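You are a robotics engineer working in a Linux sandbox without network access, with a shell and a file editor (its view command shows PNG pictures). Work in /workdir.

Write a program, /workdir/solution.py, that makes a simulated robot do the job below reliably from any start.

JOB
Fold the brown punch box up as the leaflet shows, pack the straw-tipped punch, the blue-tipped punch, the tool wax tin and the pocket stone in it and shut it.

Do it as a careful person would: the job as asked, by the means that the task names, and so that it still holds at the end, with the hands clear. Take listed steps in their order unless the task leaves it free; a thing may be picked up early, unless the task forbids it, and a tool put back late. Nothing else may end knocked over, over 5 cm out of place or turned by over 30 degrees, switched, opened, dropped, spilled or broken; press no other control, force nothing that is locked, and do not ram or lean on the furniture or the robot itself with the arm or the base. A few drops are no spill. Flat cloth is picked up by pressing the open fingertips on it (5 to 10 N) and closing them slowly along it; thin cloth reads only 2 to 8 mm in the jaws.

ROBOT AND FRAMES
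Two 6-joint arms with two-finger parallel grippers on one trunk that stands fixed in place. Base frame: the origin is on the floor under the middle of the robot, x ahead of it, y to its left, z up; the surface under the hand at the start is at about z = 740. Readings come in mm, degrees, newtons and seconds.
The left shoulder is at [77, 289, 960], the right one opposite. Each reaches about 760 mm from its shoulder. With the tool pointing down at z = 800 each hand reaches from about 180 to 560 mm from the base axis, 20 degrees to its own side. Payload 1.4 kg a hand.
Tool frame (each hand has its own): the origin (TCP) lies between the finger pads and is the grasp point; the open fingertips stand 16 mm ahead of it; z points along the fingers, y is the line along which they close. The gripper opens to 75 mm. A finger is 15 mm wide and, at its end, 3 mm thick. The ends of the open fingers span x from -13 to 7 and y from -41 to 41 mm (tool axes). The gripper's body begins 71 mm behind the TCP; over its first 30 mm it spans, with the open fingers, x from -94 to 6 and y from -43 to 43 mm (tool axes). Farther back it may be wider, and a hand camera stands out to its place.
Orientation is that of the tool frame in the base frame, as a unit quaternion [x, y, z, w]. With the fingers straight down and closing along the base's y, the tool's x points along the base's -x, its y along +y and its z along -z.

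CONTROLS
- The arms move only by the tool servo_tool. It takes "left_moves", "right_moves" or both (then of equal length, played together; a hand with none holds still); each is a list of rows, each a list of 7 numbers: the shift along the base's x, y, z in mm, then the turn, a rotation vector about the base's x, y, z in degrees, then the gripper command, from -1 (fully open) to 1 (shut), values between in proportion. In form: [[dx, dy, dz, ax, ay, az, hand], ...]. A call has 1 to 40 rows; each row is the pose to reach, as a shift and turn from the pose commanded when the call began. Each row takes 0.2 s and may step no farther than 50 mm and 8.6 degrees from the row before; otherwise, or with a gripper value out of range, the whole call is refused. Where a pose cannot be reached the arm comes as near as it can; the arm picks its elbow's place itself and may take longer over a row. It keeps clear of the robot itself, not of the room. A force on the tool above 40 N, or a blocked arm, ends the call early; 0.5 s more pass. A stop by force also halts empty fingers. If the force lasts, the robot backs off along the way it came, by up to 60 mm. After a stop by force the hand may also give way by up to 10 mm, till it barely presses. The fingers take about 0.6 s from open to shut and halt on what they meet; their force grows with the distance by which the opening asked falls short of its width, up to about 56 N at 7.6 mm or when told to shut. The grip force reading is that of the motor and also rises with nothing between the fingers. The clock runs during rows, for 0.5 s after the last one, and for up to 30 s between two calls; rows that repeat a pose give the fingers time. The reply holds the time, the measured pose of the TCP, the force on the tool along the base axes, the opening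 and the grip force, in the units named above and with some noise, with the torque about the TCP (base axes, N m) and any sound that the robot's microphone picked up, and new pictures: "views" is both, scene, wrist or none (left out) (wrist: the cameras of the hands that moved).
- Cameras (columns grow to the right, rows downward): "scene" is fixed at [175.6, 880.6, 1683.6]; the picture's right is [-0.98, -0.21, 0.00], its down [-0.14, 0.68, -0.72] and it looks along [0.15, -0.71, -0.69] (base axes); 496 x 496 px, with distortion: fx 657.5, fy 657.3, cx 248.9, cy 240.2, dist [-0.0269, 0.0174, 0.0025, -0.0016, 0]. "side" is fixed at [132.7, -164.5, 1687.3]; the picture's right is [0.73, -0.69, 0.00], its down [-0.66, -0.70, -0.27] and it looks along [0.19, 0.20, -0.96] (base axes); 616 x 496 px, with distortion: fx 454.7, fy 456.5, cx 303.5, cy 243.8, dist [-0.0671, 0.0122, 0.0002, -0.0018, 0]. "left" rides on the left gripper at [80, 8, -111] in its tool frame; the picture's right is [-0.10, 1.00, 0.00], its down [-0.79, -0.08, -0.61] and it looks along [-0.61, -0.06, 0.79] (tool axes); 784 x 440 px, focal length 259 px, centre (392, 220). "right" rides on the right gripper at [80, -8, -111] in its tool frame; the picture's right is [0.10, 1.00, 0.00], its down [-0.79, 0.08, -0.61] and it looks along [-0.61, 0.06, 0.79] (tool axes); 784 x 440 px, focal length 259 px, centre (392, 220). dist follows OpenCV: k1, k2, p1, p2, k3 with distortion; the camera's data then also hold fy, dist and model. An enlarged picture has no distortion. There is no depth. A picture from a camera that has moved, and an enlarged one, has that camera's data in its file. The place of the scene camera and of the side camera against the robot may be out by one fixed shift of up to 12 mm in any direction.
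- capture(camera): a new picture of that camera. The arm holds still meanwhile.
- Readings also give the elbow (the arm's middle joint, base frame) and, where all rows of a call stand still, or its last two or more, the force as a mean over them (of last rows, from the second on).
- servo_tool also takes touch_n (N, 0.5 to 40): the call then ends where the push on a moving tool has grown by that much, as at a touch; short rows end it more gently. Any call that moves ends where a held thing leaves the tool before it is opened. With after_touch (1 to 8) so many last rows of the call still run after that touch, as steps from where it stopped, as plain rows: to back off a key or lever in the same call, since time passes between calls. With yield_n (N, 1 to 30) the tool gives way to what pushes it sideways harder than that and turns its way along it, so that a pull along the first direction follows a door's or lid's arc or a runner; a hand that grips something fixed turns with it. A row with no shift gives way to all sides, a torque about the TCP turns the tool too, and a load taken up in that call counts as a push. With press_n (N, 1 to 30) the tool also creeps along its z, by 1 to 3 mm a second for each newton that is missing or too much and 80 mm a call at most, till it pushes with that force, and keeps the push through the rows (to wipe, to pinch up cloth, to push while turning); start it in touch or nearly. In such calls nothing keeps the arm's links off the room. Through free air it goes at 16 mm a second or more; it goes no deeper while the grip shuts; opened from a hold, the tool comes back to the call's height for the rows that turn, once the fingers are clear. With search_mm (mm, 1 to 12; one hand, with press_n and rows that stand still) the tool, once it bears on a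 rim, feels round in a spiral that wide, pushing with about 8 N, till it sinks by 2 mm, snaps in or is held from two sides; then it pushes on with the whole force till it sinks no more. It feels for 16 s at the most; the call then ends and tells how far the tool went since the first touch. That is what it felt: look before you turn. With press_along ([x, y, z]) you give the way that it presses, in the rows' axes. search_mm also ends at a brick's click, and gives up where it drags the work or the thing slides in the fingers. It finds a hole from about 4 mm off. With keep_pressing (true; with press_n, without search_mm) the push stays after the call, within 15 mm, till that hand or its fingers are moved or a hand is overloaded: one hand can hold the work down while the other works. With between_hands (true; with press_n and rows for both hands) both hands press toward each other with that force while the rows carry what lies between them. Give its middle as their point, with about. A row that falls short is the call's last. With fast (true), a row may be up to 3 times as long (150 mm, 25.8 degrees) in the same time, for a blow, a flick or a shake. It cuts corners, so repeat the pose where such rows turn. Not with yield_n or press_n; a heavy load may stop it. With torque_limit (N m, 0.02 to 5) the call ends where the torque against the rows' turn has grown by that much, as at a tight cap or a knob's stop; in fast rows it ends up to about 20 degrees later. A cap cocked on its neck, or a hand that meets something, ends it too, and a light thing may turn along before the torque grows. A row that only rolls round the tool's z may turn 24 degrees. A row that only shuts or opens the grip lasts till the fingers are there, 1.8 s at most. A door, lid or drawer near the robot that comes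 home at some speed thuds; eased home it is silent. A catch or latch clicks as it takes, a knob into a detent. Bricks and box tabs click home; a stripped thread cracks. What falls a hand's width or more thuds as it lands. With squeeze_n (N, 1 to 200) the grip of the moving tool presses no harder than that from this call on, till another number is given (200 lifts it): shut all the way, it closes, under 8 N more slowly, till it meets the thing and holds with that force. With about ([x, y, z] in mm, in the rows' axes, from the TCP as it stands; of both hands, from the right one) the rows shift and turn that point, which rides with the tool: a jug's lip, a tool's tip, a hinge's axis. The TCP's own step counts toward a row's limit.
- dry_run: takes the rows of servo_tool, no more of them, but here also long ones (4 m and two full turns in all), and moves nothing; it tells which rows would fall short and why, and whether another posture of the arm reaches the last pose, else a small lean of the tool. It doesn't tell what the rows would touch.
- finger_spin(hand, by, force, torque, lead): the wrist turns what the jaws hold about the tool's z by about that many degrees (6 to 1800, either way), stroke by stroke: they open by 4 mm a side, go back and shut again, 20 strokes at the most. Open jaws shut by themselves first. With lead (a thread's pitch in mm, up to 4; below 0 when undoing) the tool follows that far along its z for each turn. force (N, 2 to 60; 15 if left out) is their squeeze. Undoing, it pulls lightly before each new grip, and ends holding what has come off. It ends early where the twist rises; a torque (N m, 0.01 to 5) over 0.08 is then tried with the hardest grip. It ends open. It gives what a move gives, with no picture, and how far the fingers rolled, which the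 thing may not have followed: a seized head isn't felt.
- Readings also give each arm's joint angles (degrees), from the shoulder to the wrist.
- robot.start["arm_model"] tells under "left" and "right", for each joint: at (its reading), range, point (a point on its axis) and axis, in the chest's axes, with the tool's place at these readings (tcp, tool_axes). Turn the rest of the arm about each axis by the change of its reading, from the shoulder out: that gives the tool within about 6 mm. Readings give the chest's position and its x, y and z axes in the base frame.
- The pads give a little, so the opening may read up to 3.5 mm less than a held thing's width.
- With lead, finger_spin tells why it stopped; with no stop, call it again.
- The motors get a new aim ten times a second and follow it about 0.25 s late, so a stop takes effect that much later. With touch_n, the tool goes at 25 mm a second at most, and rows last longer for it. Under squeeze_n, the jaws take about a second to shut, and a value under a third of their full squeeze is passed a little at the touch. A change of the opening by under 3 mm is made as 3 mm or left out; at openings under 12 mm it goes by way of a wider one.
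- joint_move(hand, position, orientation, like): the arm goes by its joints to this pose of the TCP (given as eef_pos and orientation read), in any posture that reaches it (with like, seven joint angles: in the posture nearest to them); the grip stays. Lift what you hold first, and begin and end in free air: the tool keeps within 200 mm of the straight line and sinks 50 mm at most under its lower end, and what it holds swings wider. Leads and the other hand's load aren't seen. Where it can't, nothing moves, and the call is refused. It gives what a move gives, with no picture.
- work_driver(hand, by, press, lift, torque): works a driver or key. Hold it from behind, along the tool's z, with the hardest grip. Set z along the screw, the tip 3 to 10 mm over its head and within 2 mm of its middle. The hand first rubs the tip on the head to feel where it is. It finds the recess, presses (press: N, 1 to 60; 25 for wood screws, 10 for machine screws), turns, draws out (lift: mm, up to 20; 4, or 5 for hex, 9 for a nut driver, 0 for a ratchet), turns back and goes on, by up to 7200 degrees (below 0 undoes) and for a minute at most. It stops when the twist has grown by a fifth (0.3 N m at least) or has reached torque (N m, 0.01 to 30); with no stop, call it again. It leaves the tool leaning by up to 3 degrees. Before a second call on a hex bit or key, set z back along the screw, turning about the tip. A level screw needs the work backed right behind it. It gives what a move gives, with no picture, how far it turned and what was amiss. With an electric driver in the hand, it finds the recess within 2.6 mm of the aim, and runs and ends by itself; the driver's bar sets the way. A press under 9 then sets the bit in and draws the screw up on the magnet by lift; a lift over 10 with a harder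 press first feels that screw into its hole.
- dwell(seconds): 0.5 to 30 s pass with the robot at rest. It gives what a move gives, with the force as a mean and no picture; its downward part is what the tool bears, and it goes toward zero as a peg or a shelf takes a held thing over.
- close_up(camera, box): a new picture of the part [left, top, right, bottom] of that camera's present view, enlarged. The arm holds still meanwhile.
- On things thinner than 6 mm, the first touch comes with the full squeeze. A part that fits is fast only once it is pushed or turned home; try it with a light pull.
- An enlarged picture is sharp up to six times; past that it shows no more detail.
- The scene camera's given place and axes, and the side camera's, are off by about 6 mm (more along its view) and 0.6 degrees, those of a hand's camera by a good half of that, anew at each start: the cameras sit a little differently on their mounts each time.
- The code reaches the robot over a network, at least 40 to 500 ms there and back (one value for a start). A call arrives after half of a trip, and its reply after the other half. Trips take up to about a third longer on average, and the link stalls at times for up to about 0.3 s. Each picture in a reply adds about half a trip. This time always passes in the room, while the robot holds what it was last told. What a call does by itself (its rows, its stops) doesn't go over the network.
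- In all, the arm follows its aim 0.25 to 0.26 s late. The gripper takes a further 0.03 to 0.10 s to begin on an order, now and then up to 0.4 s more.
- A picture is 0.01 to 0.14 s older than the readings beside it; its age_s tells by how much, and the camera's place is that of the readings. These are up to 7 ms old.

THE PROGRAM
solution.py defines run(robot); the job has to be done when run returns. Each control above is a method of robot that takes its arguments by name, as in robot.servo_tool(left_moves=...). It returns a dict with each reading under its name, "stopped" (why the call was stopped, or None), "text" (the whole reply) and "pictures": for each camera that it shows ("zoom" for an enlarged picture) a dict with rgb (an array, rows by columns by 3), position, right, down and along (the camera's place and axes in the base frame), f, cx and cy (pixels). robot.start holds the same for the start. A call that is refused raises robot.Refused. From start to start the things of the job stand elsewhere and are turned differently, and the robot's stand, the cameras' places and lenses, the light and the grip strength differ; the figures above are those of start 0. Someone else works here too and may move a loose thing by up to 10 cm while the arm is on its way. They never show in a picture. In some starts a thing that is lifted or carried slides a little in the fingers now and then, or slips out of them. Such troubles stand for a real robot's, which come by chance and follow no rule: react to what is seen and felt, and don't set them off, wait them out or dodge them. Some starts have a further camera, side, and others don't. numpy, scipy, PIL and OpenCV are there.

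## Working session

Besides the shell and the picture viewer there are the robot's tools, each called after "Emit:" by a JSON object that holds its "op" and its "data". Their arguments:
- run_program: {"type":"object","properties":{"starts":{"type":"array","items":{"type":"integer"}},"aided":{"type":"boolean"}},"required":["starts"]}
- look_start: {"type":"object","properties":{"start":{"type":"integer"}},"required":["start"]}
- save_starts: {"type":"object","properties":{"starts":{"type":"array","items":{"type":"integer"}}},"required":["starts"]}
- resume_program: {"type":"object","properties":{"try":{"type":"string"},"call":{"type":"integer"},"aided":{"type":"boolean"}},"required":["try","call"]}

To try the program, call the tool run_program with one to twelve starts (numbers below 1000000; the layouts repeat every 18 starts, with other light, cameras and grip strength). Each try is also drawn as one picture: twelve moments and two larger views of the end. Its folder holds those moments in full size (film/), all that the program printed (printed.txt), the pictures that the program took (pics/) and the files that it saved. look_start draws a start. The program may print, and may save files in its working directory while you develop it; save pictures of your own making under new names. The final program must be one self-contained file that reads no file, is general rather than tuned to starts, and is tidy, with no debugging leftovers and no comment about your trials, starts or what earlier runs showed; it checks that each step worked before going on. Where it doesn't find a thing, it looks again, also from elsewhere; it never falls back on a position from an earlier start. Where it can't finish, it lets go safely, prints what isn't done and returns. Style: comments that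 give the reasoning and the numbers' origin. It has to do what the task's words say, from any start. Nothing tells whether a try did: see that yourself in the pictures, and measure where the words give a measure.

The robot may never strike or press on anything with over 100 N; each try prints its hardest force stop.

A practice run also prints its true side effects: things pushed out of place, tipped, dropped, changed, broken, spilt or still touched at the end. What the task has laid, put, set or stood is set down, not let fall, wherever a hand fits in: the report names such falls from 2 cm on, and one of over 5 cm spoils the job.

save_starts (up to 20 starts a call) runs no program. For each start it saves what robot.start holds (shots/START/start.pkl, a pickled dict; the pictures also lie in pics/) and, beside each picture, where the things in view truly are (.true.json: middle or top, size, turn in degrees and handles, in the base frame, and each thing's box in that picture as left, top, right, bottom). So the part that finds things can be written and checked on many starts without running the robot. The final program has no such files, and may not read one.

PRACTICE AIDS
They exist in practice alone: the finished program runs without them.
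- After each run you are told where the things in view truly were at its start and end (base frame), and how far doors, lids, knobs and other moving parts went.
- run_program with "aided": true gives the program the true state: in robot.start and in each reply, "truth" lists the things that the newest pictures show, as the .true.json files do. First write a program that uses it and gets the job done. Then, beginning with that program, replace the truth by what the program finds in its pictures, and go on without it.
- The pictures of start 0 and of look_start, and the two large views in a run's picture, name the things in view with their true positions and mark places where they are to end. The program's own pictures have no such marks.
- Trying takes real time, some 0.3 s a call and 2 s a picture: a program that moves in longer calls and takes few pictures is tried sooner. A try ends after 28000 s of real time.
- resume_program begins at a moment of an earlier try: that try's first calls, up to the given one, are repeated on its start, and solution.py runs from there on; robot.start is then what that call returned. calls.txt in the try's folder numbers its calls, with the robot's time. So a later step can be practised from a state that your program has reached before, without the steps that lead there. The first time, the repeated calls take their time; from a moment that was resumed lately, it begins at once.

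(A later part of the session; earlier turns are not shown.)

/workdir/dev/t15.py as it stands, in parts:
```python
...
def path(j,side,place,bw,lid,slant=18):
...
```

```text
truly, parts that move: brown punch box right side turns from 90 (shut) to 0 (open) degrees: -0 at the start, -0 to 152.3 on the way, 90.2 at the end; brown punch box right front ear turns from 90 (shut) to 0 (open) degrees: -0 at the start, -50 to 144.7 on the way, 89.6 at the end; brown punch box front wall turns from 90 (shut) to 0 (open) degrees: -0 at the start, -0 to 90.7 on the way, 89.4 at the end; brown punch box wall top turns from 90 (shut) to 0 (open) degrees: -0 at the start, -0 to 98.2 on the way, 83 at the end; brown punch box right back ear turns from 90 (shut) to 0 (open) degrees: 0 at the start, -50 to 166.6 on the way, 89.4 at the end; brown punch box inner wall turns from 90 (shut) to 0 (open) degrees: 0 at the start, 0 to 111.2 on the way, 96 at the end; brown punch box back wall turns from 90 (shut) to 0 (open) degrees: -0 at the start, -0.4 to 90.9 on the way, 87.3 at the end; brown punch box left front ear turns from 90 (shut) to 0 (open) degrees: -0 at the start, -72.4 to 145 on the way, 89.6 at the end
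The box is folded, packed and shut.

start 69: the program ran to its end; ended at 999 s after 556 calls; force stops 0; side effects: none; picture: runs/108_start69/film.png
truly, at the start (base frame, mm): brown punch box middle [301.0, -8.0, 741.0], turned -71.0 degrees; straw-tipped punch middle [444.0, 206.0, 749.0], turned -34.0 degrees; brown punch box inside top [303.0, -7.0, 743.0], turned -71.0 degrees; blue-tipped punch middle [329.0, 235.0, 748.0], turned -35.0 degrees; tool wax tin middle [246.0, -263.0, 749.0], turned 73.0 degrees; pocket stone middle [592.0, -139.0, 748.0], turned 175.0 degrees; brown punch box right side middle [334.0, -101.0, 741.0], turned to -0.0 degrees (shut 90.0, open 0.0); brown punch box left back ear middle [349.0, 114.0, 741.0], turned to 0.0 degrees (shut 90.0, open 0.0); brown punch box left side middle [268.0, 86.0, 741.0], turned to -0.0 degrees (shut 90.0, open 0.0); brown punch box right front ear middle [250.0, -131.0, 741.0], turned to -0.0 degrees (shut 90.0, open 0.0); brown punch box back wall middle [383.0, 21.0, 741.0], turned to -0.0 degrees (shut 90.0, open 0.0); brown punch box right back ear middle [416.0, -72.0, 741.0], turned to 0.0 degrees (shut 90.0, open 0.0); brown punch box front wall middle [219.0, -37.0, 741.0], turned to -0.0 degrees (shut 90.0, open 0.0); brown punch box left lid wing middle [433.0, 133.0, 741.0], turned to 0.0 degrees (shut 90.0, open 0.0); brown punch box wall top middle [195.0, -45.0, 741.0], turned to -0.0 degrees (shut 90.0, open 0.0); brown punch box left front ear middle [184.0, 56.0, 741.0], turned to -0.0 degrees (shut 90.0, open 0.0)
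truly, at the end (base frame, mm): brown punch box middle [385.0, -49.0, 741.0], turned 0.0 degrees; brown punch box inside top [385.0, -48.0, 743.0], turned 0.0 degrees; blue-tipped punch middle [389.0, -28.0, 751.0], turned -12.0 degrees; tool wax tin middle [349.0, -69.0, 752.0], turned 162.0 degrees; pocket stone middle [408.0, -76.0, 751.0], turned -180.0 degrees; brown punch box wall top middle [385.0, -110.0, 787.0], turned to 82.9 degrees (shut 90.0, open 0.0); brown punch box front wall middle [385.0, -114.0, 764.0], turned to 89.4 degrees (shut 90.0, open 0.0); brown punch box inner wall middle [385.0, -107.0, 765.0], turned to 96.1 degrees (shut 90.0, open 0.0); brown punch box lid flap middle [385.0, -102.0, 762.0], turned to 83.7 degrees (shut 90.0, open 0.0); brown punch box right front ear middle [433.0, -110.0, 764.0], turned to 89.6 degrees (shut 90.0, open 0.0); brown punch box left front ear middle [337.0, -110.0, 764.0], turned to 89.6 degrees (shut 90.0, open 0.0); brown punch box back wall middle [384.0, 16.0, 764.0], turned to 87.4 degrees (shut 90.0, open 0.0); brown punch box lid middle [385.0, -42.0, 783.0], turned to 95.8 degrees (shut 90.0, open 0.0); brown punch box left back ear middle [333.0, 11.0, 764.0], turned to 89.4 degrees (shut 90.0, open 0.0); brown punch box right side middle [461.0, -49.0, 764.0], turned to 90.1 degrees (shut 90.0, open 0.0); brown punch box left side middle [308.0, -50.0, 764.0], turned to 89.8 degrees (shut 90.0, open 0.0)
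truly, parts that move: brown punch box right side turns from 90 (shut) to 0 (open) degrees: -0 at the start, -0 to 158.9 on the way, 90.1 at the end; brown punch box left back ear turns from 90 (shut) to 0 (open) degrees: 0 at the start, -75.6 to 166.5 on the way, 89.4 at the end; brown punch box left side turns from 90 (shut) to 0 (open) degrees: -0 at the start, -0 to 159.9 on the way, 89.8 at the end; brown punch box right front ear turns from 90 (shut) to 0 (open) degrees: -0 at the start, -72.3 to 146.1 on the way, 89.6 at the end; brown punch box back wall turns from 90 (shut) to 0 (open) degrees: -0 at the start, -0.7 to 91.1 on the way, 87.4 at the end; brown punch box right back ear turns from 90 (shut) to 0 (open) degrees: 0 at the start, -72.2 to 167.1 on the way, 89.4 at the end; brown punch box front wall turns from 90 (shut) to 0 (open) degrees: -0 at the start, -0 to 90.6 on the way, 89.4 at the end; brown punch box left lid wing turns from 90 (shut) to 0 (open) degrees: 0 at the start, -0.2 to 158.9 on the way, 87.7 at the end
The box is folded, packed and shut.

start 70: the program ran to its end; ended at 1239 s after 593 calls; force stops 0; side effects: none; picture: runs/108_start70/film.png
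truly, at the start (base frame, mm): brown punch box middle [371.0, 84.0, 741.0], turned -95.0 degrees; straw-tipped punch middle [403.0, 232.0, 749.0], turned 152.0 degrees; brown punch box inside top [373.0, 84.0, 743.0], turned -95.0 degrees; blue-tipped punch middle [270.0, 324.0, 748.0], turned -121.0 degrees; tool wax tin middle [257.0, -226.0, 749.0], turned 173.0 degrees; pocket stone middle [438.0, -207.0, 748.0], turned 178.0 degrees; brown punch box left side middle [380.0, 182.0, 741.0], turned to -0.0 degrees (shut 90.0, open 0.0); brown punch box right front ear middle [274.0, -7.0, 741.0], turned to -0.0 degrees (shut 90.0, open 0.0); brown punch box left front ear middle [292.0, 190.0, 741.0], turned to -0.0 degrees (shut 90.0, open 0.0); brown punch box right side middle [362.0, -15.0, 741.0], turned to -0.0 degrees (shut 90.0, open 0.0); brown punch box front wall middle [285.0, 92.0, 741.0], turned to -0.0 degrees (shut 90.0, open 0.0); brown punch box left back ear middle [466.0, 174.0, 741.0], turned to 0.0 degrees (shut 90.0, open 0.0); brown punch box wall top middle [259.0, 94.0, 741.0], turned to -0.0 degrees (shut 90.0, open 0.0); brown punch box inner wall middle [234.0, 96.0, 741.0], turned to 0.0 degrees (shut 90.0, open 0.0); brown punch box back wall middle [458.0, 76.0, 741.0], turned to -0.0 degrees (shut 90.0, open 0.0); brown punch box right back ear middle [448.0, -23.0, 741.0], turned to 0.0 degrees (shut 90.0, open 0.0)
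truly, at the end (base frame, mm): brown punch box middle [391.0, -53.0, 741.0], turned -1.0 degrees; straw-tipped punch middle [386.0, -4.0, 752.0], turned -179.0 degrees; brown punch box inside top [391.0, -51.0, 743.0], turned -1.0 degrees; blue-tipped punch middle [390.0, -28.0, 751.0], turned 167.0 degrees; tool wax tin middle [351.0, -79.0, 752.0], turned -128.0 degrees; pocket stone middle [414.0, -82.0, 751.0], turned 179.0 degrees; brown punch box wall top middle [390.0, -114.0, 787.0], turned to 83.0 degrees (shut 90.0, open 0.0); brown punch box front wall middle [390.0, -117.0, 764.0], turned to 89.4 degrees (shut 90.0, open 0.0); brown punch box inner wall middle [390.0, -110.0, 765.0], turned to 96.1 degrees (shut 90.0, open 0.0); brown punch box lid flap middle [390.0, -105.0, 762.0], turned to 83.7 degrees (shut 90.0, open 0.0); brown punch box right front ear middle [438.0, -114.0, 764.0], turned to 89.6 degrees (shut 90.0, open 0.0); brown punch box left front ear middle [342.0, -113.0, 764.0], turned to 89.6 degrees (shut 90.0, open 0.0); brown punch box back wall middle [392.0, 13.0, 764.0], turned to 87.4 degrees (shut 90.0, open 0.0); brown punch box lid middle [391.0, -46.0, 783.0], turned to 95.8 degrees (shut 90.0, open 0.0); brown punch box right back ear middle [443.0, 8.0, 764.0], turned to 89.4 degrees (shut 90.0, open 0.0); brown punch box left back ear middle [341.0, 9.0, 764.0], turned to 89.4 degrees (shut 90.0, open 0.0)
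truly, parts that move: brown punch box left side turns from 90 (shut) to 0 (open) degrees: -0 at the start, -0 to 159.1 on the way, 90 at the end; brown punch box right front ear turns from 90 (shut) to 0 (open) degrees: -0 at the start, -70.8 to 147.5 on the way, 89.6 at the end; brown punch box left front ear turns from 90 (shut) to 0 (open) degrees: -0 at the start, -73.1 to 144.7 on the way, 89.6 at the end; brown punch box right side turns from 90 (shut) to 0 (open) degrees: -0 at the start, -0 to 158.4 on the way, 90 at the end; brown punch box front wall turns from 90 (shut) to 0 (open) degrees: -0 at the start, -0.6 to 90.5 on the way, 89.4 at the end; brown punch box left back ear turns from 90 (shut) to 0 (open) degrees: 0 at the start, -73 to 169.2 on the way, 89.4 at the end; brown punch box wall top turns from 90 (shut) to 0 (open) degrees: -0 at the start, -0 to 98.1 on the way, 83 at the end; brown punch box inner wall turns from 90 (shut) to 0 (open) degrees: 0 at the start, 0 to 110 on the way, 96.1 at the end
The box is folded, packed and shut.

start 71: the program ran to its end; ended at 1171 s after 652 calls; force stops 0; side effects: none; picture: runs/108_start71/film.png
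truly, at the start (base frame, mm): brown punch box middle [391.0, 21.0, 741.0], turned 80.0 degrees; straw-tipped punch middle [244.0, 219.0, 749.0], turned -109.0 degrees; brown punch box inside top [389.0, 22.0, 743.0], turned 80.0 degrees; blue-tipped punch middle [487.0, 304.0, 748.0], turned -128.0 degrees; tool wax tin middle [250.0, -133.0, 749.0], turned -96.0 degrees; pocket stone middle [332.0, -217.0, 748.0], turned 40.0 degrees; brown punch box right back ear middle [323.0, 134.0, 741.0], turned to 0.0 degrees (shut 90.0, open 0.0); brown punch box right side middle [408.0, 119.0, 741.0], turned to -0.0 degrees (shut 90.0, open 0.0); brown punch box right lid wing middle [238.0, 138.0, 741.0], turned to 0.0 degrees (shut 90.0, open 0.0); brown punch box back wall middle [305.0, 36.0, 741.0], turned to -0.0 degrees (shut 90.0, open 0.0); brown punch box right front ear middle [496.0, 103.0, 741.0], turned to -0.0 degrees (shut 90.0, open 0.0); brown punch box left back ear middle [289.0, -61.0, 741.0], turned to 0.0 degrees (shut 90.0, open 0.0); brown punch box lid middle [225.0, 51.0, 741.0], turned to -0.0 degrees (shut 90.0, open 0.0); brown punch box left lid wing middle [207.0, -36.0, 741.0], turned to 0.0 degrees (shut 90.0, open 0.0); brown punch box left side middle [373.0, -76.0, 741.0], turned to -0.0 degrees (shut 90.0, open 0.0); brown punch box front wall middle [476.0, 6.0, 741.0], turned to -0.0 degrees (shut 90.0, open 0.0)
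truly, at the end (base frame, mm): brown punch box middle [386.0, -44.0, 741.0], turned 0.0 degrees; straw-tipped punch middle [384.0, 3.0, 752.0], turned 178.0 degrees; brown punch box inside top [386.0, -43.0, 743.0], turned 0.0 degrees; blue-tipped punch middle [386.0, -22.0, 751.0], turned -5.0 degrees; tool wax tin middle [347.0, -63.0, 752.0], turned -44.0 degrees; pocket stone middle [411.0, -73.0, 751.0], turned -179.0 degrees; brown punch box wall top middle [385.0, -105.0, 787.0], turned to 82.3 degrees (shut 90.0, open 0.0); brown punch box front wall middle [385.0, -109.0, 764.0], turned to 89.4 degrees (shut 90.0, open 0.0); brown punch box inner wall middle [385.0, -102.0, 765.0], turned to 96.7 degrees (shut 90.0, open 0.0); brown punch box lid flap middle [385.0, -97.0, 764.0], turned to 84.9 degrees (shut 90.0, open 0.0); brown punch box left front ear middle [337.0, -105.0, 764.0], turned to 89.6 degrees (shut 90.0, open 0.0); brown punch box back wall middle [386.0, 21.0, 764.0], turned to 87.3 degrees (shut 90.0, open 0.0); brown punch box lid middle [386.0, -37.0, 784.0], turned to 94.7 degrees (shut 90.0, open 0.0); brown punch box right back ear middle [437.0, 16.0, 764.0], turned to 89.4 degrees (shut 90.0, open 0.0); brown punch box left back ear middle [334.0, 17.0, 764.0], turned to 89.6 degrees (shut 90.0, open 0.0); brown punch box right lid wing middle [458.0, -40.0, 768.0], turned to 87.6 degrees (shut 90.0, open 0.0)
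truly, parts that move: brown punch box right back ear turns from 90 (shut) to 0 (open) degrees: 0 at the start, -73.8 to 156.8 on the way, 89.4 at the end; brown punch box right side turns from 90 (shut) to 0 (open) degrees: -0 at the start, -0.1 to 159.4 on the way, 89.2 at the end; brown punch box right lid wing turns from 90 (shut) to 0 (open) degrees: 0 at the start, 0 to 156.6 on the way, 87.6 at the end; brown punch box back wall turns from 90 (shut) to 0 (open) degrees: -0 at the start, -0.4 to 91 on the way, 87.3 at the end; brown punch box right front ear turns from 90 (shut) to 0 (open) degrees: -0 at the start, -73.9 to 145.1 on the way, 89.6 at the end; brown punch box left back ear turns from 90 (shut) to 0 (open) degrees: 0 at the start, -75.6 to 168 on the way, 89.6 at the end; brown punch box lid turns from 90 (shut) to 0 (open) degrees: -0 at the start, -0 to 94.7 on the way, 94.7 at the end; brown punch box left lid wing turns from 90 (shut) to 0 (open) degrees: 0 at the start, -0.2 to 158.4 on the way, 87.8 at the end
The box is folded, packed and shut.

start 72: the program ran to its end; ended at 1208 s after 627 calls; force stops 0; side effects: none; picture: runs/108_start72/film.png
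truly, at the start (base frame, mm): brown punch box middle [345.0, -6.0, 741.0], turned -91.0 degrees; straw-tipped punch middle [439.0, 257.0, 749.0], turned 12.0 degrees; brown punch box inside top [347.0, -6.0, 743.0], turned -91.0 degrees; blue-tipped punch middle [304.0, 187.0, 748.0], turned -26.0 degrees; tool wax tin middle [515.0, -205.0, 749.0], turned 27.0 degrees; pocket stone middle [293.0, -249.0, 748.0], turned -133.0 degrees; brown punch box right side middle [344.0, -105.0, 741.0], turned to -0.0 degrees (shut 90.0, open 0.0); brown punch box right front ear middle [255.0, -104.0, 741.0], turned to -0.0 degrees (shut 90.0, open 0.0); brown punch box right back ear middle [430.0, -106.0, 741.0], turned to 0.0 degrees (shut 90.0, open 0.0); brown punch box front wall middle [259.0, -5.0, 741.0], turned to -0.0 degrees (shut 90.0, open 0.0); brown punch box wall top middle [233.0, -5.0, 741.0], turned to -0.0 degrees (shut 90.0, open 0.0); brown punch box back wall middle [432.0, -7.0, 741.0], turned to -0.0 degrees (shut 90.0, open 0.0); brown punch box inner wall middle [207.0, -4.0, 741.0], turned to 0.0 degrees (shut 90.0, open 0.0); brown punch box left front ear middle [257.0, 94.0, 741.0], turned to -0.0 degrees (shut 90.0, open 0.0); brown punch box left side middle [347.0, 93.0, 741.0], turned to -0.0 degrees (shut 90.0, open 0.0); brown punch box right lid wing middle [515.0, -97.0, 741.0], turned to 0.0 degrees (shut 90.0, open 0.0)
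truly, at the end (base frame, mm): brown punch box middle [395.0, -49.0, 741.0], turned -1.0 degrees; brown punch box inside top [395.0, -47.0, 743.0], turned -1.0 degrees; blue-tipped punch middle [398.0, -26.0, 751.0], turned -12.0 degrees; pocket stone middle [417.0, -80.0, 751.0], turned 0.0 degrees; brown punch box wall top middle [394.0, -110.0, 787.0], turned to 83.3 degrees (shut 90.0, open 0.0); brown punch box front wall middle [394.0, -113.0, 764.0], turned to 89.4 degrees (shut 90.0, open 0.0); brown punch box inner wall middle [394.0, -106.0, 765.0], turned to 95.7 degrees (shut 90.0, open 0.0); brown punch box lid flap middle [394.0, -102.0, 762.0], turned to 83.7 degrees (shut 90.0, open 0.0); brown punch box right front ear middle [442.0, -111.0, 764.0], turned to 89.6 degrees (shut 90.0, open 0.0); brown punch box left front ear middle [346.0, -110.0, 764.0], turned to 89.6 degrees (shut 90.0, open 0.0); brown punch box back wall middle [396.0, 16.0, 764.0], turned to 87.4 degrees (shut 90.0, open 0.0); brown punch box lid middle [395.0, -42.0, 783.0], turned to 95.8 degrees (shut 90.0, open 0.0); brown punch box left back ear middle [344.0, 12.0, 764.0], turned to 89.4 degrees (shut 90.0, open 0.0); brown punch box right back ear middle [447.0, 11.0, 764.0], turned to 89.4 degrees (shut 90.0, open 0.0); brown punch box right side middle [471.0, -50.0, 764.0], turned to 90.2 degrees (shut 90.0, open 0.0); brown punch box right lid wing middle [467.0, -45.0, 766.0], turned to 88.6 degrees (shut 90.0, open 0.0)
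truly, parts that move: brown punch box right side turns from 90 (shut) to 0 (open) degrees: -0 at the start, -0 to 156 on the way, 90.2 at the end; brown punch box right front ear turns from 90 (shut) to 0 (open) degrees: -0 at the start, -62.4 to 144.9 on the way, 89.6 at the end; brown punch box right back ear turns from 90 (shut) to 0 (open) degrees: 0 at the start, -62.3 to 157 on the way, 89.4 at the end; brown punch box front wall turns from 90 (shut) to 0 (open) degrees: -0 at the start, -0 to 90.6 on the way, 89.4 at the end; brown punch box wall top turns from 90 (shut) to 0 (open) degrees: -0 at the start, -0 to 98.2 on the way, 83.3 at the end; brown punch box back wall turns from 90 (shut) to 0 (open) degrees: -0 at the start, -0.6 to 90.9 on the way, 87.4 at the end; brown punch box inner wall turns from 90 (shut) to 0 (open) degrees: 0 at the start, 0 to 111 on the way, 95.7 at the end; brown punch box left front ear turns from 90 (shut) to 0 (open) degrees: -0 at the start, -75.8 to 147.9 on the way, 89.6 at the end
The box is folded, packed and shut.

start 73: the program ran to its end; ended at 1233 s after 677 calls; force stops 0; side effects: none; picture: runs/108_start73/film.png
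truly, at the start (base frame, mm): brown punch box middle [443.0, -48.0, 741.0], turned 121.0 degrees; straw-tipped punch middle [244.0, 222.0, 749.0], turned -102.0 degrees; brown punch box inside top [441.0, -49.0, 743.0], turned 121.0 degrees; blue-tipped punch middle [465.0, 229.0, 748.0], turned -28.0 degrees; tool wax tin middle [358.0, -374.0, 749.0], turned 83.0 degrees; pocket stone middle [450.0, -241.0, 748.0], turned -89.0 degrees; brown punch box right side middle [392.0, 37.0, 741.0], turned to -0.0 degrees (shut 90.0, open 0.0); brown punch box right back ear middle [318.0, -7.0, 741.0], turned to 0.0 degrees (shut 90.0, open 0.0); brown punch box right front ear middle [469.0, 82.0, 741.0], turned to -0.0 degrees (shut 90.0, open 0.0); brown punch box lid middle [298.0, -134.0, 741.0], turned to -0.0 degrees (shut 90.0, open 0.0); brown punch box lid flap middle [232.0, -174.0, 741.0], turned to 0.0 degrees (shut 90.0, open 0.0); brown punch box left lid wing middle [341.0, -212.0, 741.0], turned to 0.0 degrees (shut 90.0, open 0.0); brown punch box back wall middle [368.0, -93.0, 741.0], turned to -0.0 degrees (shut 90.0, open 0.0); brown punch box right lid wing middle [250.0, -60.0, 741.0], turned to 0.0 degrees (shut 90.0, open 0.0); brown punch box left back ear middle [419.0, -177.0, 741.0], turned to 0.0 degrees (shut 90.0, open 0.0); brown punch box front wall middle [517.0, -4.0, 741.0], turned to -0.0 degrees (shut 90.0, open 0.0)
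truly, at the end (base frame, mm): brown punch box middle [399.0, -51.0, 741.0], turned -2.0 degrees; straw-tipped punch middle [394.0, -2.0, 752.0], turned 176.0 degrees; brown punch box inside top [399.0, -49.0, 743.0], turned -2.0 degrees; blue-tipped punch middle [404.0, -28.0, 751.0], turned -15.0 degrees; tool wax tin middle [360.0, -67.0, 752.0], turned 144.0 degrees; pocket stone middle [420.0, -84.0, 751.0], turned -1.0 degrees; brown punch box wall top middle [397.0, -112.0, 787.0], turned to 83.1 degrees (shut 90.0, open 0.0); brown punch box front wall middle [397.0, -115.0, 764.0], turned to 89.4 degrees (shut 90.0, open 0.0); brown punch box inner wall middle [397.0, -108.0, 765.0], turned to 95.9 degrees (shut 90.0, open 0.0); brown punch box lid flap middle [397.0, -104.0, 763.0], turned to 84.4 degrees (shut 90.0, open 0.0); brown punch box right front ear middle [444.0, -113.0, 764.0], turned to 89.6 degrees (shut 90.0, open 0.0); brown punch box left front ear middle [349.0, -110.0, 764.0], turned to 89.6 degrees (shut 90.0, open 0.0); brown punch box back wall middle [401.0, 14.0, 764.0], turned to 87.3 degrees (shut 90.0, open 0.0); brown punch box lid middle [399.0, -44.0, 784.0], turned to 95.2 degrees (shut 90.0, open 0.0); brown punch box left back ear middle [350.0, 12.0, 764.0], turned to 89.4 degrees (shut 90.0, open 0.0); brown punch box right side middle [475.0, -54.0, 764.0], turned to 90.5 degrees (shut 90.0, open 0.0)
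truly, parts that move: brown punch box right side turns from 90 (shut) to 0 (open) degrees: -0 at the start, -0.1 to 158.3 on the way, 90.5 at the end; brown punch box right back ear turns from 90 (shut) to 0 (open) degrees: 0 at the start, -70.3 to 164.8 on the way, 89.4 at the end; brown punch box right front ear turns from 90 (shut) to 0 (open) degrees: -0 at the start, -70.4 to 145.1 on the way, 89.6 at the end; brown punch box lid turns from 90 (shut) to 0 (open) degrees: -0 at the start, -0.1 to 95.2 on the way, 95.2 at the end; brown punch box lid flap turns from 90 (shut) to 0 (open) degrees: 0 at the start, -14.4 to 131.2 on the way, 84.4 at the end; brown punch box left lid wing turns from 90 (shut) to 0 (open) degrees: 0 at the start, -0.2 to 157.2 on the way, 87.9 at the end; brown punch box back wall turns from 90 (shut) to 0 (open) degrees: -0 at the start, -0.5 to 90.9 on the way, 87.3 at the end; brown punch box right lid wing turns from 90 (shut) to 0 (open) degrees: 0 at the start, -0.3 to 158 on the way, 87.9 at the end
The box is folded, packed and shut.

start 74: the program ran to its end; ended at 1097 s after 605 calls; force stops 0; side effects: none; picture: runs/108_start74/film.png
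truly, at the start (base frame, mm): brown punch box middle [408.0, -72.0, 741.0], turned -94.0 degrees; straw-tipped punch middle [448.0, 144.0, 749.0], turned -144.0 degrees; brown punch box inside top [409.0, -72.0, 743.0], turned -94.0 degrees; blue-tipped punch middle [622.0, 100.0, 748.0], turned 5.0 degrees; tool wax tin middle [414.0, -290.0, 749.0], turned -63.0 degrees; pocket stone middle [538.0, -364.0, 748.0], turned 60.0 degrees; brown punch box left front ear middle [325.0, 33.0, 741.0], turned to -0.0 degrees (shut 90.0, open 0.0); brown punch box right front ear middle [312.0, -164.0, 741.0], turned to -0.0 degrees (shut 90.0, open 0.0); brown punch box right side middle [401.0, -171.0, 741.0], turned to -0.0 degrees (shut 90.0, open 0.0); brown punch box left side middle [414.0, 27.0, 741.0], turned to -0.0 degrees (shut 90.0, open 0.0); brown punch box front wall middle [321.0, -66.0, 741.0], turned to -0.0 degrees (shut 90.0, open 0.0); brown punch box wall top middle [295.0, -64.0, 741.0], turned to -0.0 degrees (shut 90.0, open 0.0); brown punch box inner wall middle [270.0, -62.0, 741.0], turned to -0.0 degrees (shut 90.0, open 0.0); brown punch box right back ear middle [487.0, -176.0, 741.0], turned to 0.0 degrees (shut 90.0, open 0.0); brown punch box left back ear middle [500.0, 21.0, 741.0], turned to 0.0 degrees (shut 90.0, open 0.0); brown punch box back wall middle [494.0, -78.0, 741.0], turned to -0.0 degrees (shut 90.0, open 0.0)
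truly, at the end (base frame, mm): brown punch box middle [391.0, -44.0, 741.0], turned -2.0 degrees; straw-tipped punch middle [380.0, 4.0, 752.0], turned 177.0 degrees; brown punch box inside top [391.0, -43.0, 743.0], turned -2.0 degrees; blue-tipped punch middle [389.0, -22.0, 751.0], turned 168.0 degrees; pocket stone middle [415.0, -74.0, 751.0], turned 178.0 degrees; brown punch box wall top middle [389.0, -105.0, 787.0], turned to 82.6 degrees (shut 90.0, open 0.0); brown punch box front wall middle [389.0, -109.0, 764.0], turned to 89.4 degrees (shut 90.0, open 0.0); brown punch box inner wall middle [389.0, -102.0, 765.0], turned to 96.5 degrees (shut 90.0, open 0.0); brown punch box lid flap middle [389.0, -97.0, 763.0], turned to 84.2 degrees (shut 90.0, open 0.0); brown punch box right front ear middle [437.0, -107.0, 764.0], turned to 89.6 degrees (shut 90.0, open 0.0); brown punch box left front ear middle [341.0, -104.0, 764.0], turned to 89.6 degrees (shut 90.0, open 0.0); brown punch box back wall middle [394.0, 21.0, 764.0], turned to 87.4 degrees (shut 90.0, open 0.0); brown punch box lid middle [392.0, -37.0, 784.0], turned to 95.4 degrees (shut 90.0, open 0.0); brown punch box left back ear middle [343.0, 18.0, 764.0], turned to 89.4 degrees (shut 90.0, open 0.0); brown punch box right back ear middle [445.0, 15.0, 764.0], turned to 89.4 degrees (shut 90.0, open 0.0); brown punch box right side middle [468.0, -47.0, 764.0], turned to 90.2 degrees (shut 90.0, open 0.0)
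truly, parts that move: brown punch box left front ear turns from 90 (shut) to 0 (open) degrees: -0 at the start, -71.1 to 143.6 on the way, 89.6 at the end; brown punch box right front ear turns from 90 (shut) to 0 (open) degrees: -0 at the start, -72.1 to 146.7 on the way, 89.6 at the end; brown punch box right side turns from 90 (shut) to 0 (open) degrees: -0 at the start, -0 to 158.8 on the way, 90.2 at the end; brown punch box left side turns from 90 (shut) to 0 (open) degrees: -0 at the start, -0 to 158.5 on the way, 90.4 at the end; brown punch box front wall turns from 90 (shut) to 0 (open) degrees: -0 at the start, -0 to 90.7 on the way, 89.4 at the end; brown punch box wall top turns from 90 (shut) to 0 (open) degrees: -0 at the start, -0 to 98.3 on the way, 82.6 at the end; brown punch box inner wall turns from 90 (shut) to 0 (open) degrees: -0 at the start, -0 to 112.5 on the way, 96.5 at the end; brown punch box right back ear turns from 90 (shut) to 0 (open) degrees: 0 at the start, -72.1 to 166.2 on the way, 89.4 at the end
The box is folded, packed and shut.

start 75: the program ran to its end; ended at 1128 s after 602 calls; force stops 0; side effects: none; picture: runs/108_start75/film.png
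truly, at the start (base frame, mm): brown punch box middle [367.0, 12.0, 741.0], turned -94.0 degrees; straw-tipped punch middle [419.0, 197.0, 749.0], turned -135.0 degrees; brown punch box inside top [368.0, 12.0, 743.0], turned -94.0 degrees; blue-tipped punch middle [286.0, 191.0, 748.0], turned 124.0 degrees; tool wax tin middle [283.0, -168.0, 749.0], turned 2.0 degrees; pocket stone middle [380.0, -162.0, 748.0], turned -86.0 degrees; brown punch box right side middle [359.0, -87.0, 741.0], turned to -0.0 degrees (shut 90.0, open 0.0); brown punch box right front ear middle [270.0, -80.0, 741.0], turned to -0.0 degrees (shut 90.0, open 0.0); brown punch box front wall middle [280.0, 18.0, 741.0], turned to -0.0 degrees (shut 90.0, open 0.0); brown punch box right back ear middle [445.0, -94.0, 741.0], turned to 0.0 degrees (shut 90.0, open 0.0); brown punch box left front ear middle [285.0, 117.0, 741.0], turned to -0.0 degrees (shut 90.0, open 0.0); brown punch box wall top middle [254.0, 20.0, 741.0], turned to -0.0 degrees (shut 90.0, open 0.0); brown punch box inner wall middle [229.0, 22.0, 741.0], turned to 0.0 degrees (shut 90.0, open 0.0); brown punch box left side middle [374.0, 111.0, 741.0], turned to -0.0 degrees (shut 90.0, open 0.0); brown punch box back wall middle [453.0, 5.0, 741.0], turned to -0.0 degrees (shut 90.0, open 0.0); brown punch box left back ear middle [460.0, 104.0, 741.0], turned to 0.0 degrees (shut 90.0, open 0.0)
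truly, at the end (base frame, mm): brown punch box middle [392.0, -52.0, 741.0], turned -2.0 degrees; straw-tipped punch middle [391.0, -5.0, 752.0], turned 1.0 degrees; brown punch box inside top [392.0, -50.0, 743.0], turned -2.0 degrees; blue-tipped punch middle [394.0, -30.0, 751.0], turned 168.0 degrees; tool wax tin middle [354.0, -76.0, 752.0], turned 56.0 degrees; pocket stone middle [418.0, -82.0, 751.0], turned -1.0 degrees; brown punch box wall top middle [390.0, -113.0, 787.0], turned to 83.8 degrees (shut 90.0, open 0.0); brown punch box front wall middle [390.0, -116.0, 764.0], turned to 89.4 degrees (shut 90.0, open 0.0); brown punch box inner wall middle [391.0, -109.0, 765.0], turned to 95.3 degrees (shut 90.0, open 0.0); brown punch box lid flap middle [391.0, -104.0, 762.0], turned to 83.7 degrees (shut 90.0, open 0.0); brown punch box right front ear middle [438.0, -114.0, 764.0], turned to 89.6 degrees (shut 90.0, open 0.0); brown punch box left front ear middle [343.0, -111.0, 764.0], turned to 89.6 degrees (shut 90.0, open 0.0); brown punch box back wall middle [394.0, 13.0, 764.0], turned to 87.4 degrees (shut 90.0, open 0.0); brown punch box lid middle [392.0, -45.0, 783.0], turned to 95.8 degrees (shut 90.0, open 0.0); brown punch box left back ear middle [343.0, 10.0, 764.0], turned to 89.4 degrees (shut 90.0, open 0.0); brown punch box right back ear middle [445.0, 8.0, 764.0], turned to 89.4 degrees (shut 90.0, open 0.0)
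truly, parts that move: brown punch box right side turns from 90 (shut) to 0 (open) degrees: -0 at the start, -0 to 158.6 on the way, 90.4 at the end; brown punch box right front ear turns from 90 (shut) to 0 (open) degrees: -0 at the start, -71.3 to 145.5 on the way, 89.6 at the end; brown punch box front wall turns from 90 (shut) to 0 (open) degrees: -0 at the start, -0 to 90.7 on the way, 89.4 at the end; brown punch box right back ear turns from 90 (shut) to 0 (open) degrees: 0 at the start, -71.2 to 163.5 on the way, 89.4 at the end; brown punch box left front ear turns from 90 (shut) to 0 (open) degrees: -0 at the start, -74.4 to 144.1 on the way, 89.6 at the end; brown punch box wall top turns from 90 (shut) to 0 (open) degrees: -0 at the start, -0 to 98.4 on the way, 83.8 at the end; brown punch box inner wall turns from 90 (shut) to 0 (open) degrees: 0 at the start, 0 to 111.1 on the way, 95.3 at the end; brown punch box left side turns from 90 (shut) to 0 (open) degrees: -0 at the start, -0 to 159.5 on the way, 90.4 at the end
The box is folded, packed and shut.

start 76: the program ran to its end; ended at 1083 s after 621 calls; force stops 0; side effects: none; picture: runs/108_start76/film.png
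truly, at the start (base frame, mm): brown punch box middle [325.0, -29.0, 741.0], turned -80.0 degrees; straw-tipped punch middle [389.0, 232.0, 749.0], turned 106.0 degrees; brown punch box inside top [327.0, -28.0, 743.0], turned -80.0 degrees; blue-tipped punch middle [245.0, 157.0, 748.0], turned -164.0 degrees; tool wax tin middle [327.0, -215.0, 749.0], turned -27.0 degrees; pocket stone middle [427.0, -262.0, 748.0], turned -49.0 degrees; brown punch box left side middle [308.0, 69.0, 741.0], turned to -0.0 degrees (shut 90.0, open 0.0); brown punch box right side middle [342.0, -126.0, 741.0], turned to -0.0 degrees (shut 90.0, open 0.0); brown punch box left back ear middle [393.0, 84.0, 741.0], turned to 0.0 degrees (shut 90.0, open 0.0); brown punch box right front ear middle [254.0, -141.0, 741.0], turned to -0.0 degrees (shut 90.0, open 0.0); brown punch box right back ear middle [427.0, -111.0, 741.0], turned to 0.0 degrees (shut 90.0, open 0.0); brown punch box left front ear middle [220.0, 54.0, 741.0], turned to -0.0 degrees (shut 90.0, open 0.0); brown punch box back wall middle [411.0, -14.0, 741.0], turned to -0.0 degrees (shut 90.0, open 0.0); brown punch box left lid wing middle [478.0, 88.0, 741.0], turned to 0.0 degrees (shut 90.0, open 0.0); brown punch box front wall middle [239.0, -43.0, 741.0], turned to -0.0 degrees (shut 90.0, open 0.0); brown punch box wall top middle [214.0, -48.0, 741.0], turned to -0.0 degrees (shut 90.0, open 0.0)
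truly, at the end (base frame, mm): brown punch box middle [390.0, -56.0, 741.0], turned -2.0 degrees; straw-tipped punch middle [391.0, -6.0, 752.0], turned 176.0 degrees; brown punch box inside top [390.0, -54.0, 743.0], turned -2.0 degrees; blue-tipped punch middle [389.0, -31.0, 751.0], turned 165.0 degrees; tool wax tin middle [352.0, -73.0, 752.0], turned 33.0 degrees; brown punch box wall top middle [387.0, -117.0, 787.0], turned to 82.3 degrees (shut 90.0, open 0.0); brown punch box front wall middle [387.0, -120.0, 764.0], turned to 89.4 degrees (shut 90.0, open 0.0); brown punch box inner wall middle [387.0, -113.0, 765.0], turned to 96.7 degrees (shut 90.0, open 0.0); brown punch box lid flap middle [388.0, -108.0, 762.0], turned to 83.8 degrees (shut 90.0, open 0.0); brown punch box right front ear middle [435.0, -118.0, 764.0], turned to 89.6 degrees (shut 90.0, open 0.0); brown punch box left front ear middle [340.0, -115.0, 764.0], turned to 89.6 degrees (shut 90.0, open 0.0); brown punch box back wall middle [392.0, 10.0, 764.0], turned to 87.4 degrees (shut 90.0, open 0.0); brown punch box lid middle [390.0, -48.0, 783.0], turned to 95.7 degrees (shut 90.0, open 0.0); brown punch box left back ear middle [341.0, 7.0, 764.0], turned to 89.4 degrees (shut 90.0, open 0.0); brown punch box right back ear middle [443.0, 3.0, 764.0], turned to 89.4 degrees (shut 90.0, open 0.0); brown punch box right side middle [466.0, -59.0, 764.0], turned to 90.2 degrees (shut 90.0, open 0.0)
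truly, parts that move: brown punch box left side turns from 90 (shut) to 0 (open) degrees: -0 at the start, -0 to 158.4 on the way, 90.2 at the end; brown punch box right side turns from 90 (shut) to 0 (open) degrees: -0 at the start, -0 to 158.7 on the way, 90.2 at the end; brown punch box left back ear turns from 90 (shut) to 0 (open) degrees: 0 at the start, -70.7 to 164.6 on the way, 89.4 at the end; brown punch box right front ear turns from 90 (shut) to 0 (open) degrees: -0 at the start, -71.7 to 146.5 on the way, 89.6 at the end; brown punch box right back ear turns from 90 (shut) to 0 (open) degrees: 0 at the start, -71.7 to 158.8 on the way, 89.4 at the end; brown punch box left front ear turns from 90 (shut) to 0 (open) degrees: -0 at the start, -70.7 to 146.2 on the way, 89.6 at the end; brown punch box back wall turns from 90 (shut) to 0 (open) degrees: -0 at the start, -0.8 to 90.7 on the way, 87.4 at the end; brown punch box left lid wing turns from 90 (shut) to 0 (open) degrees: 0 at the start, -0.4 to 159.9 on the way, 87.8 at the end
The box is folded, packed and shut.

start 77: the program ran to its end; ended at 1141 s after 628 calls; force stops 0; side effects: none; picture: runs/108_start77/film.png
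truly, at the start (base frame, mm): brown punch box middle [508.0, -148.0, 741.0], turned 55.0 degrees; straw-tipped punch middle [411.0, 84.0, 749.0], turned 12.0 degrees; brown punch box inside top [506.0, -147.0, 743.0], turned 55.0 degrees; blue-tipped punch middle [547.0, 95.0, 748.0], turned -145.0 degrees; tool wax tin middle [525.0, -419.0, 749.0], turned 170.0 degrees; pocket stone middle [440.0, -368.0, 748.0], turned 64.0 degrees; folded blue t-shirt middle [540.0, 458.0, 769.0], turned -89.0 degrees; folded blue t-shirt middle [536.0, 448.0, 749.0], turned -91.0 degrees
truly, at the end (base frame, mm): brown punch box middle [392.0, -50.0, 741.0], turned -3.0 degrees; straw-tipped punch middle [395.0, -3.0, 752.0], turned -2.0 degrees; brown punch box inside top [392.0, -49.0, 743.0], turned -3.0 degrees; blue-tipped punch middle [398.0, -29.0, 751.0], turned -13.0 degrees; tool wax tin middle [352.0, -67.0, 752.0], turned -132.0 degrees; pocket stone middle [416.0, -81.0, 751.0], turned -3.0 degrees; brown punch box wall top middle [388.0, -111.0, 787.0], turned to 82.8 degrees (shut 90.0, open 0.0); brown punch box front wall middle [388.0, -114.0, 764.0], turned to 89.4 degrees (shut 90.0, open 0.0); brown punch box inner wall middle [389.0, -107.0, 765.0], turned to 96.3 degrees (shut 90.0, open 0.0); brown punch box lid flap middle [389.0, -103.0, 762.0], turned to 83.7 degrees (shut 90.0, open 0.0); brown punch box right front ear middle [436.0, -113.0, 764.0], turned to 89.6 degrees (shut 90.0, open 0.0); brown punch box left front ear middle [341.0, -109.0, 764.0], turned to 89.6 degrees (shut 90.0, open 0.0); brown punch box back wall middle [395.0, 15.0, 764.0], turned to 87.4 degrees (shut 90.0, open 0.0); brown punch box lid middle [392.0, -43.0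, 783.0], turned to 95.8 degrees (shut 90.0, open 0.0); brown punch box left back ear middle [344.0, 13.0, 764.0], turned to 89.4 degrees (shut 90.0, open 0.0); brown punch box right back ear middle [446.0, 8.0, 764.0], turned to 89.4 degrees (shut 90.0, open 0.0)
truly, parts that move: brown punch box left back ear turns from 90 (shut) to 0 (open) degrees: 0 at the start, -69.2 to 164.2 on the way, 89.4 at the end; brown punch box right lid wing turns from 90 (shut) to 0 (open) degrees: 0 at the start, -0.4 to 157.4 on the way, 87.7 at the end; brown punch box left side turns from 90 (shut) to 0 (open) degrees: -0 at the start, -0.1 to 158 on the way, 89.9 at the end; brown punch box back wall turns from 90 (shut) to 0 (open) degrees: -0 at the start, -0.4 to 90.8 on the way, 87.4 at the end; brown punch box right back ear turns from 90 (shut) to 0 (open) degrees: 0 at the start, -72.3 to 162.7 on the way, 89.4 at the end; brown punch box left lid wing turns from 90 (shut) to 0 (open) degrees: 0 at the start, -0.2 to 156.6 on the way, 87.7 at the end; brown punch box lid turns from 90 (shut) to 0 (open) degrees: -0 at the start, -0 to 95.8 on the way, 95.8 at the end; brown punch box left front ear turns from 90 (shut) to 0 (open) degrees: -0 at the start, -69.2 to 147 on the way, 89.6 at the end
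The box is folded, packed and shut.
```

```bash
cd /workdir && ls runs/108_start68 runs/108_start68/film && ls runs/108_start68/pics | tail -30 && cat runs/108_start*/printed.txt && sed -n '/^def /p;/^class /p;/^    def /p' src/h_carry.py src/j_job.py && cat src/j_job.py
```

```text
runs/108_start68:
calls.txt
film
film.png
pics
printed.txt
solution.py

runs/108_start68/film:
00_0s.png
01_45s.png
02_88s.png
03_124s.png
04_177s.png
05_250s.png
06_391s.png
07_546s.png
08_721s.png
09_846s.png
10_992s.png
11_1145s.png
604_right.json
604_right.png
610_right.json
610_right.png
614_right.json
614_right.png
621_right.json
621_right.png
628_right.json
628_right.png
632_left.json
632_left.png
633_right.json
633_right.png
638_right.json
638_right.png
648_left.json
648_left.png
649_right.json
649_right.png
653_right.json
653_right.png
676_left.json
676_left.png
677_right.json
677_right.png
680_left.json
680_left.png
681_right.json
681_right.png
The box is folded, packed and shut.
The box is folded, packed and shut.
The box is folded, packed and shut.
The box is folded, packed and shut.
The box is folded, packed and shut.
The box is folded, packed and shut.
The box is folded, packed and shut.
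The box is folded, packed and shut.
The box is folded, packed and shut.
The box is folded, packed and shut.
The box is folded, packed and shut.
The box is folded, packed and shut.
def cells(points):
def widened(mask, margin):
def covered(outlines, margin):
def touches(mask, points):
class Carrier(Bench):
    def sight(self, thing, views, floor=0.0):
    def find(self, thing):
    def survey(self, views):
    def drag_route(self):
    def in_use(self):
    def parking_places(self, thing, hand):
    def strain(self, hand, tip, axes):
    def choose_grasp(self, thing, hand, places):
    def pick(self, thing, hand, places):
    def holds(self, thing, hand):
    def set_down(self, thing, hand, place):
    def carry(self, thing, hand, places, via=(), wall=0):
    def clear_bench(self):
    def clamp_aims(self, clamp, leg, place, gap=3, z=0, press=3.5, squeeze=4):
    def choose_clamp(self):
    def drag(self):
class Job(Folder):
    def in_box(self, thing):
    def pack_thing(self, thing, attempt):
    def pack(self):
    def tuck_lid(self):
    def lid_slope(self):
    def shut_lid(self, attempt):
    def shut(self):
    def get_ready(self):
def run(robot):
from i_fold import *
# ----------------------------------------------------------------------------------------------
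# Packing and shutting.
# ----------------------------------------------------------------------------------------------
class Job(Folder):
    def in_box(self, thing):
        u, v, _ = ((thing.footprint() - self.box.centre) @ turn(UP * self.box.yaw)).T
        return -62 < u.min() and u.max() < 68 and abs(v).max() < 80

    def pack_thing(self, thing, attempt):
        self.move_box(FOR_PACKING)
        if attempt:
            self.find(thing)
        if self.in_box(thing):
            thing.packed = True
            return
        u, v, _ = (thing.centre - self.box.centre) @ turn(UP * self.box.yaw)
        hand = "left" if v > 0 else "right"
        self.stand_by(OTHER[hand])
        # The gripper's rail passes wide of the raised lid, and the hand goes up only just before the wall.
        wide = np.sign(v) * max(abs(v), 215)
        middle, via = self.box.spot(0, 0), [self.box.spot(u, wide), self.box.spot(60, np.sign(v) * 215)] * int(u > 60)
        outside = at_height([thing.centre, *via][-1], 0) - middle
        via.append(middle + unit(outside) * min(165, np.linalg.norm(outside)))
        self.carry(thing, hand, [(self.box.spot(*thing.berth, CARD), self.box.yaw + 90)], via, WALL)
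        thing.packed = self.sight(thing, [self.rig.view(hand)], CARD) and self.in_box(thing)

    def pack(self):
        for thing in self.things:
            self.persist(f"packing the {thing.name}", partial(self.pack_thing, thing), lambda: thing.packed, 6)

    def tuck_lid(self):
        """The left finger brings the lid over; the right one bends the flap back until its edge
        clears the front wall, and the lid goes down with flap and wings inside."""
        self.over("right", self.box.spot(-100, 0, 50), facing(-self.box.rear, 55))
        self.glance("right")
        rig, box, rear = self.rig, self.box, self.box.rear

        def on_lid(wall, lid, u, lean, force, forward=0, gap=3.5):
            bent = box.bent({"back wall": wall, "lid": lid})
            return Aim(bent.point("lid", u, 0, -gap), facing(rear, lean), 0, force * bent.inward("lid") - forward * rear)

        def on_flap(lid, flap, force, gap=3.5):
            bent = box.bent({"back wall": 90, "lid": lid, "flap": flap})
            return Aim(bent.point("flap", 257, 0, -gap), facing(-rear, np.interp(flap, [56, 104], [40, 55])), 0,
                       force * bent.inward("flap"))

        wall, lid, flap = (self.angle(name) for name in ("back wall", "lid", "flap"))
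        rig.go("right", Aim(box.spot(-85, 0, 12)), Aim(box.spot(-72, 0, 12)), pace=15)
        self.over("left", on_lid(wall, lid, 235, 62, 0, gap=75).tip + 30 * rear, facing(rear, 62))
        rig.go("left", on_lid(wall, lid, 215, 62, 0, gap=25), pace=15)
        # Until the flap is inside, the lid springs open again as soon as it is let go.
        self.expect("back wall", 50, 30, 95)
        self.expect("lid", 40, 0, 100)
        self.expect("flap", 55, 30, 70)
        rig.go("left", on_lid(wall, lid, 215, 62, 0), on_lid(60, 13, 205, 58, 1.2), on_lid(80, 25, 190, 52, 1.8),
               on_lid(88, 40, 180, 48, 2.5), on_lid(90, 52, 175, 42, 3), on_lid(90, 62, 175, 38, 3.3), pace=8, hold=3)
        ready = on_flap(59, flap, 0, gap=20)
        rig.go("right", Aim(box.spot(-110, 0, 60)), Aim(ready.tip - 30 * rear, ready.axes), ready, pace=15)
        rig.settle("right")
        rig.go("right", on_flap(59, flap, 1), pace=5)
        for flap, lid, push, press in ((70, 61, 3, 3), (85, 62, 4, 3), (100, 63, 5, 3), (115, 64, 5.5, 3),
                                       (116, 70, 5.5, 3.5), (112, 77, 5.5, 4), (105, 80, 5, 5)):
            # The left finger takes up the right one's push, which would open the back wall.
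            tuck = on_flap(lid, flap, push)
            rig.move({"right": [tuck], "left": [on_lid(90, lid, 175, 38, press, max(0, tuck.force @ rear - 2))]}, pace=5)
        rig.move({"right": [Aim(box.spot(-54, 0, 49), force=2 * rear)], "left": [on_lid(90, 85, 175, 38, 7, 1)]}, pace=5, hold=2)
        tip = self.arms["right"].tip
        rig.move({"right": [Aim(tip - 3 * rear, force=ZERO), Aim(tip - 30 * rear + 12 * UP)],
                  "left": [on_lid(90, 80, 175, 38, 6, 2)]}, pace=6, hold=2)
        rig.go("left", on_lid(90, 90, 175, 35, 5, 2), pace=5, hold=3)
        rig.go("left", Aim(force=ZERO), Aim(self.arms["left"].aim.tip + 60 * UP + 30 * rear), pace=8)

    @property
    def lid_slope(self):
        """180 is level. A shut lid lies sunk between the walls, whose rims then pass for its edges, at about 176."""
        return self.angle("back wall") + self.angle("lid")

    def shut_lid(self, attempt):
        self.move_box(FOR_FRONT)
        if self.lid_slope < 165:
            self.tuck_lid()
            # This look is from high up, clear of a lid that has sprung open; the next is from close by.
            return self.look()
        # This low, the flap is already inside, and a push on the lid is all that is missing.
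        above = self.box.spot(-30, 0, 95)
        self.over("left", above, facing(self.box.rear, 30))
        self.expect("lid", 90, 70, 100)
        self.rig.go("left", Aim(at_height(above, WALL)), Aim(force=-8 * UP), pace=8, hold=3)
        self.rig.go("left", Aim(force=ZERO), Aim(above), pace=10)

    def shut(self):
        self.persist("shutting the lid", self.shut_lid, lambda: self.lid_slope > 172, 5)

    def get_ready(self):
        self.survey(self.calibrate())
        self.look()
        self.clear_bench()


def run(robot):
    job = Job(robot)
    to_do = {"getting ready": job.get_ready, "folding the box": job.fold, "packing it": job.pack, "shutting it": job.shut}
    try:
        for name, stage in list(to_do.items()):
            stage()
            del to_do[name]
        print("The box is folded, packed and shut.")
    except (Unfinished, Trouble) as failure:
        job.free_hands()
        print(f"Stuck: {failure}. Not done: {', '.join(to_do)}.")
```

View /workdir/runs/108_start72/film.png

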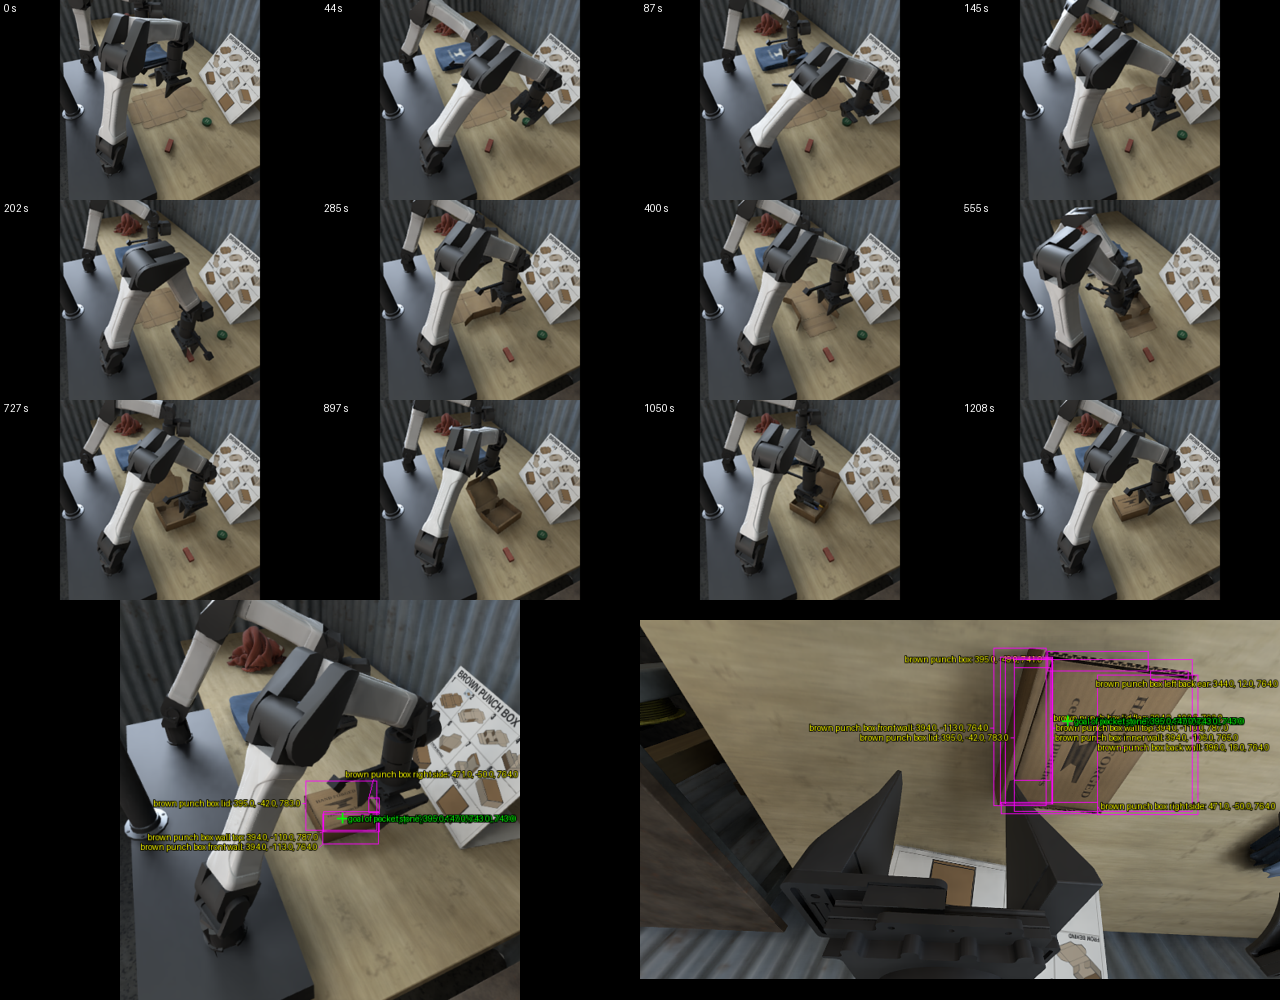

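```bash
cd /workdir && python3 - <<'EOF'
import glob,cv2,numpy as np,os
rows=[]
for r in ['108_start68','108_start69','108_start72','108_start74','108_start76','103_start60','103_start62','103_start64']:
    fs=sorted(glob.glob(f'runs/{r}/pics/*_left.png')+glob.glob(f'runs/{r}/pics/*_right.png'))
    # last pair of looks before the lid is shut
    pick=fs[-7:-5]
    ims=[]
    for f in pick:
        im=cv2.imread(f)
        im=cv2.resize(im[0:330,130:660],None,fx=0.75,fy=0.75,interpolation=cv2.INTER_AREA)
        im=np.clip(im.astype(float)*1.5,0,255).astype(np.uint8)
        cv2.putText(im,r[4:]+' '+os.path.basename(f),(5,16),0,0.5,(0,255,255),1)
        ims.append(im)
    rows.append(np.hstack(ims))
out=np.vstack([np.hstack(rows[i:i+2]) for i in range(0,8,2)])
cv2.imwrite('/tmp/packed.png',out); print(out.shape)
EOF
```

```text
(992, 1592, 3)
```

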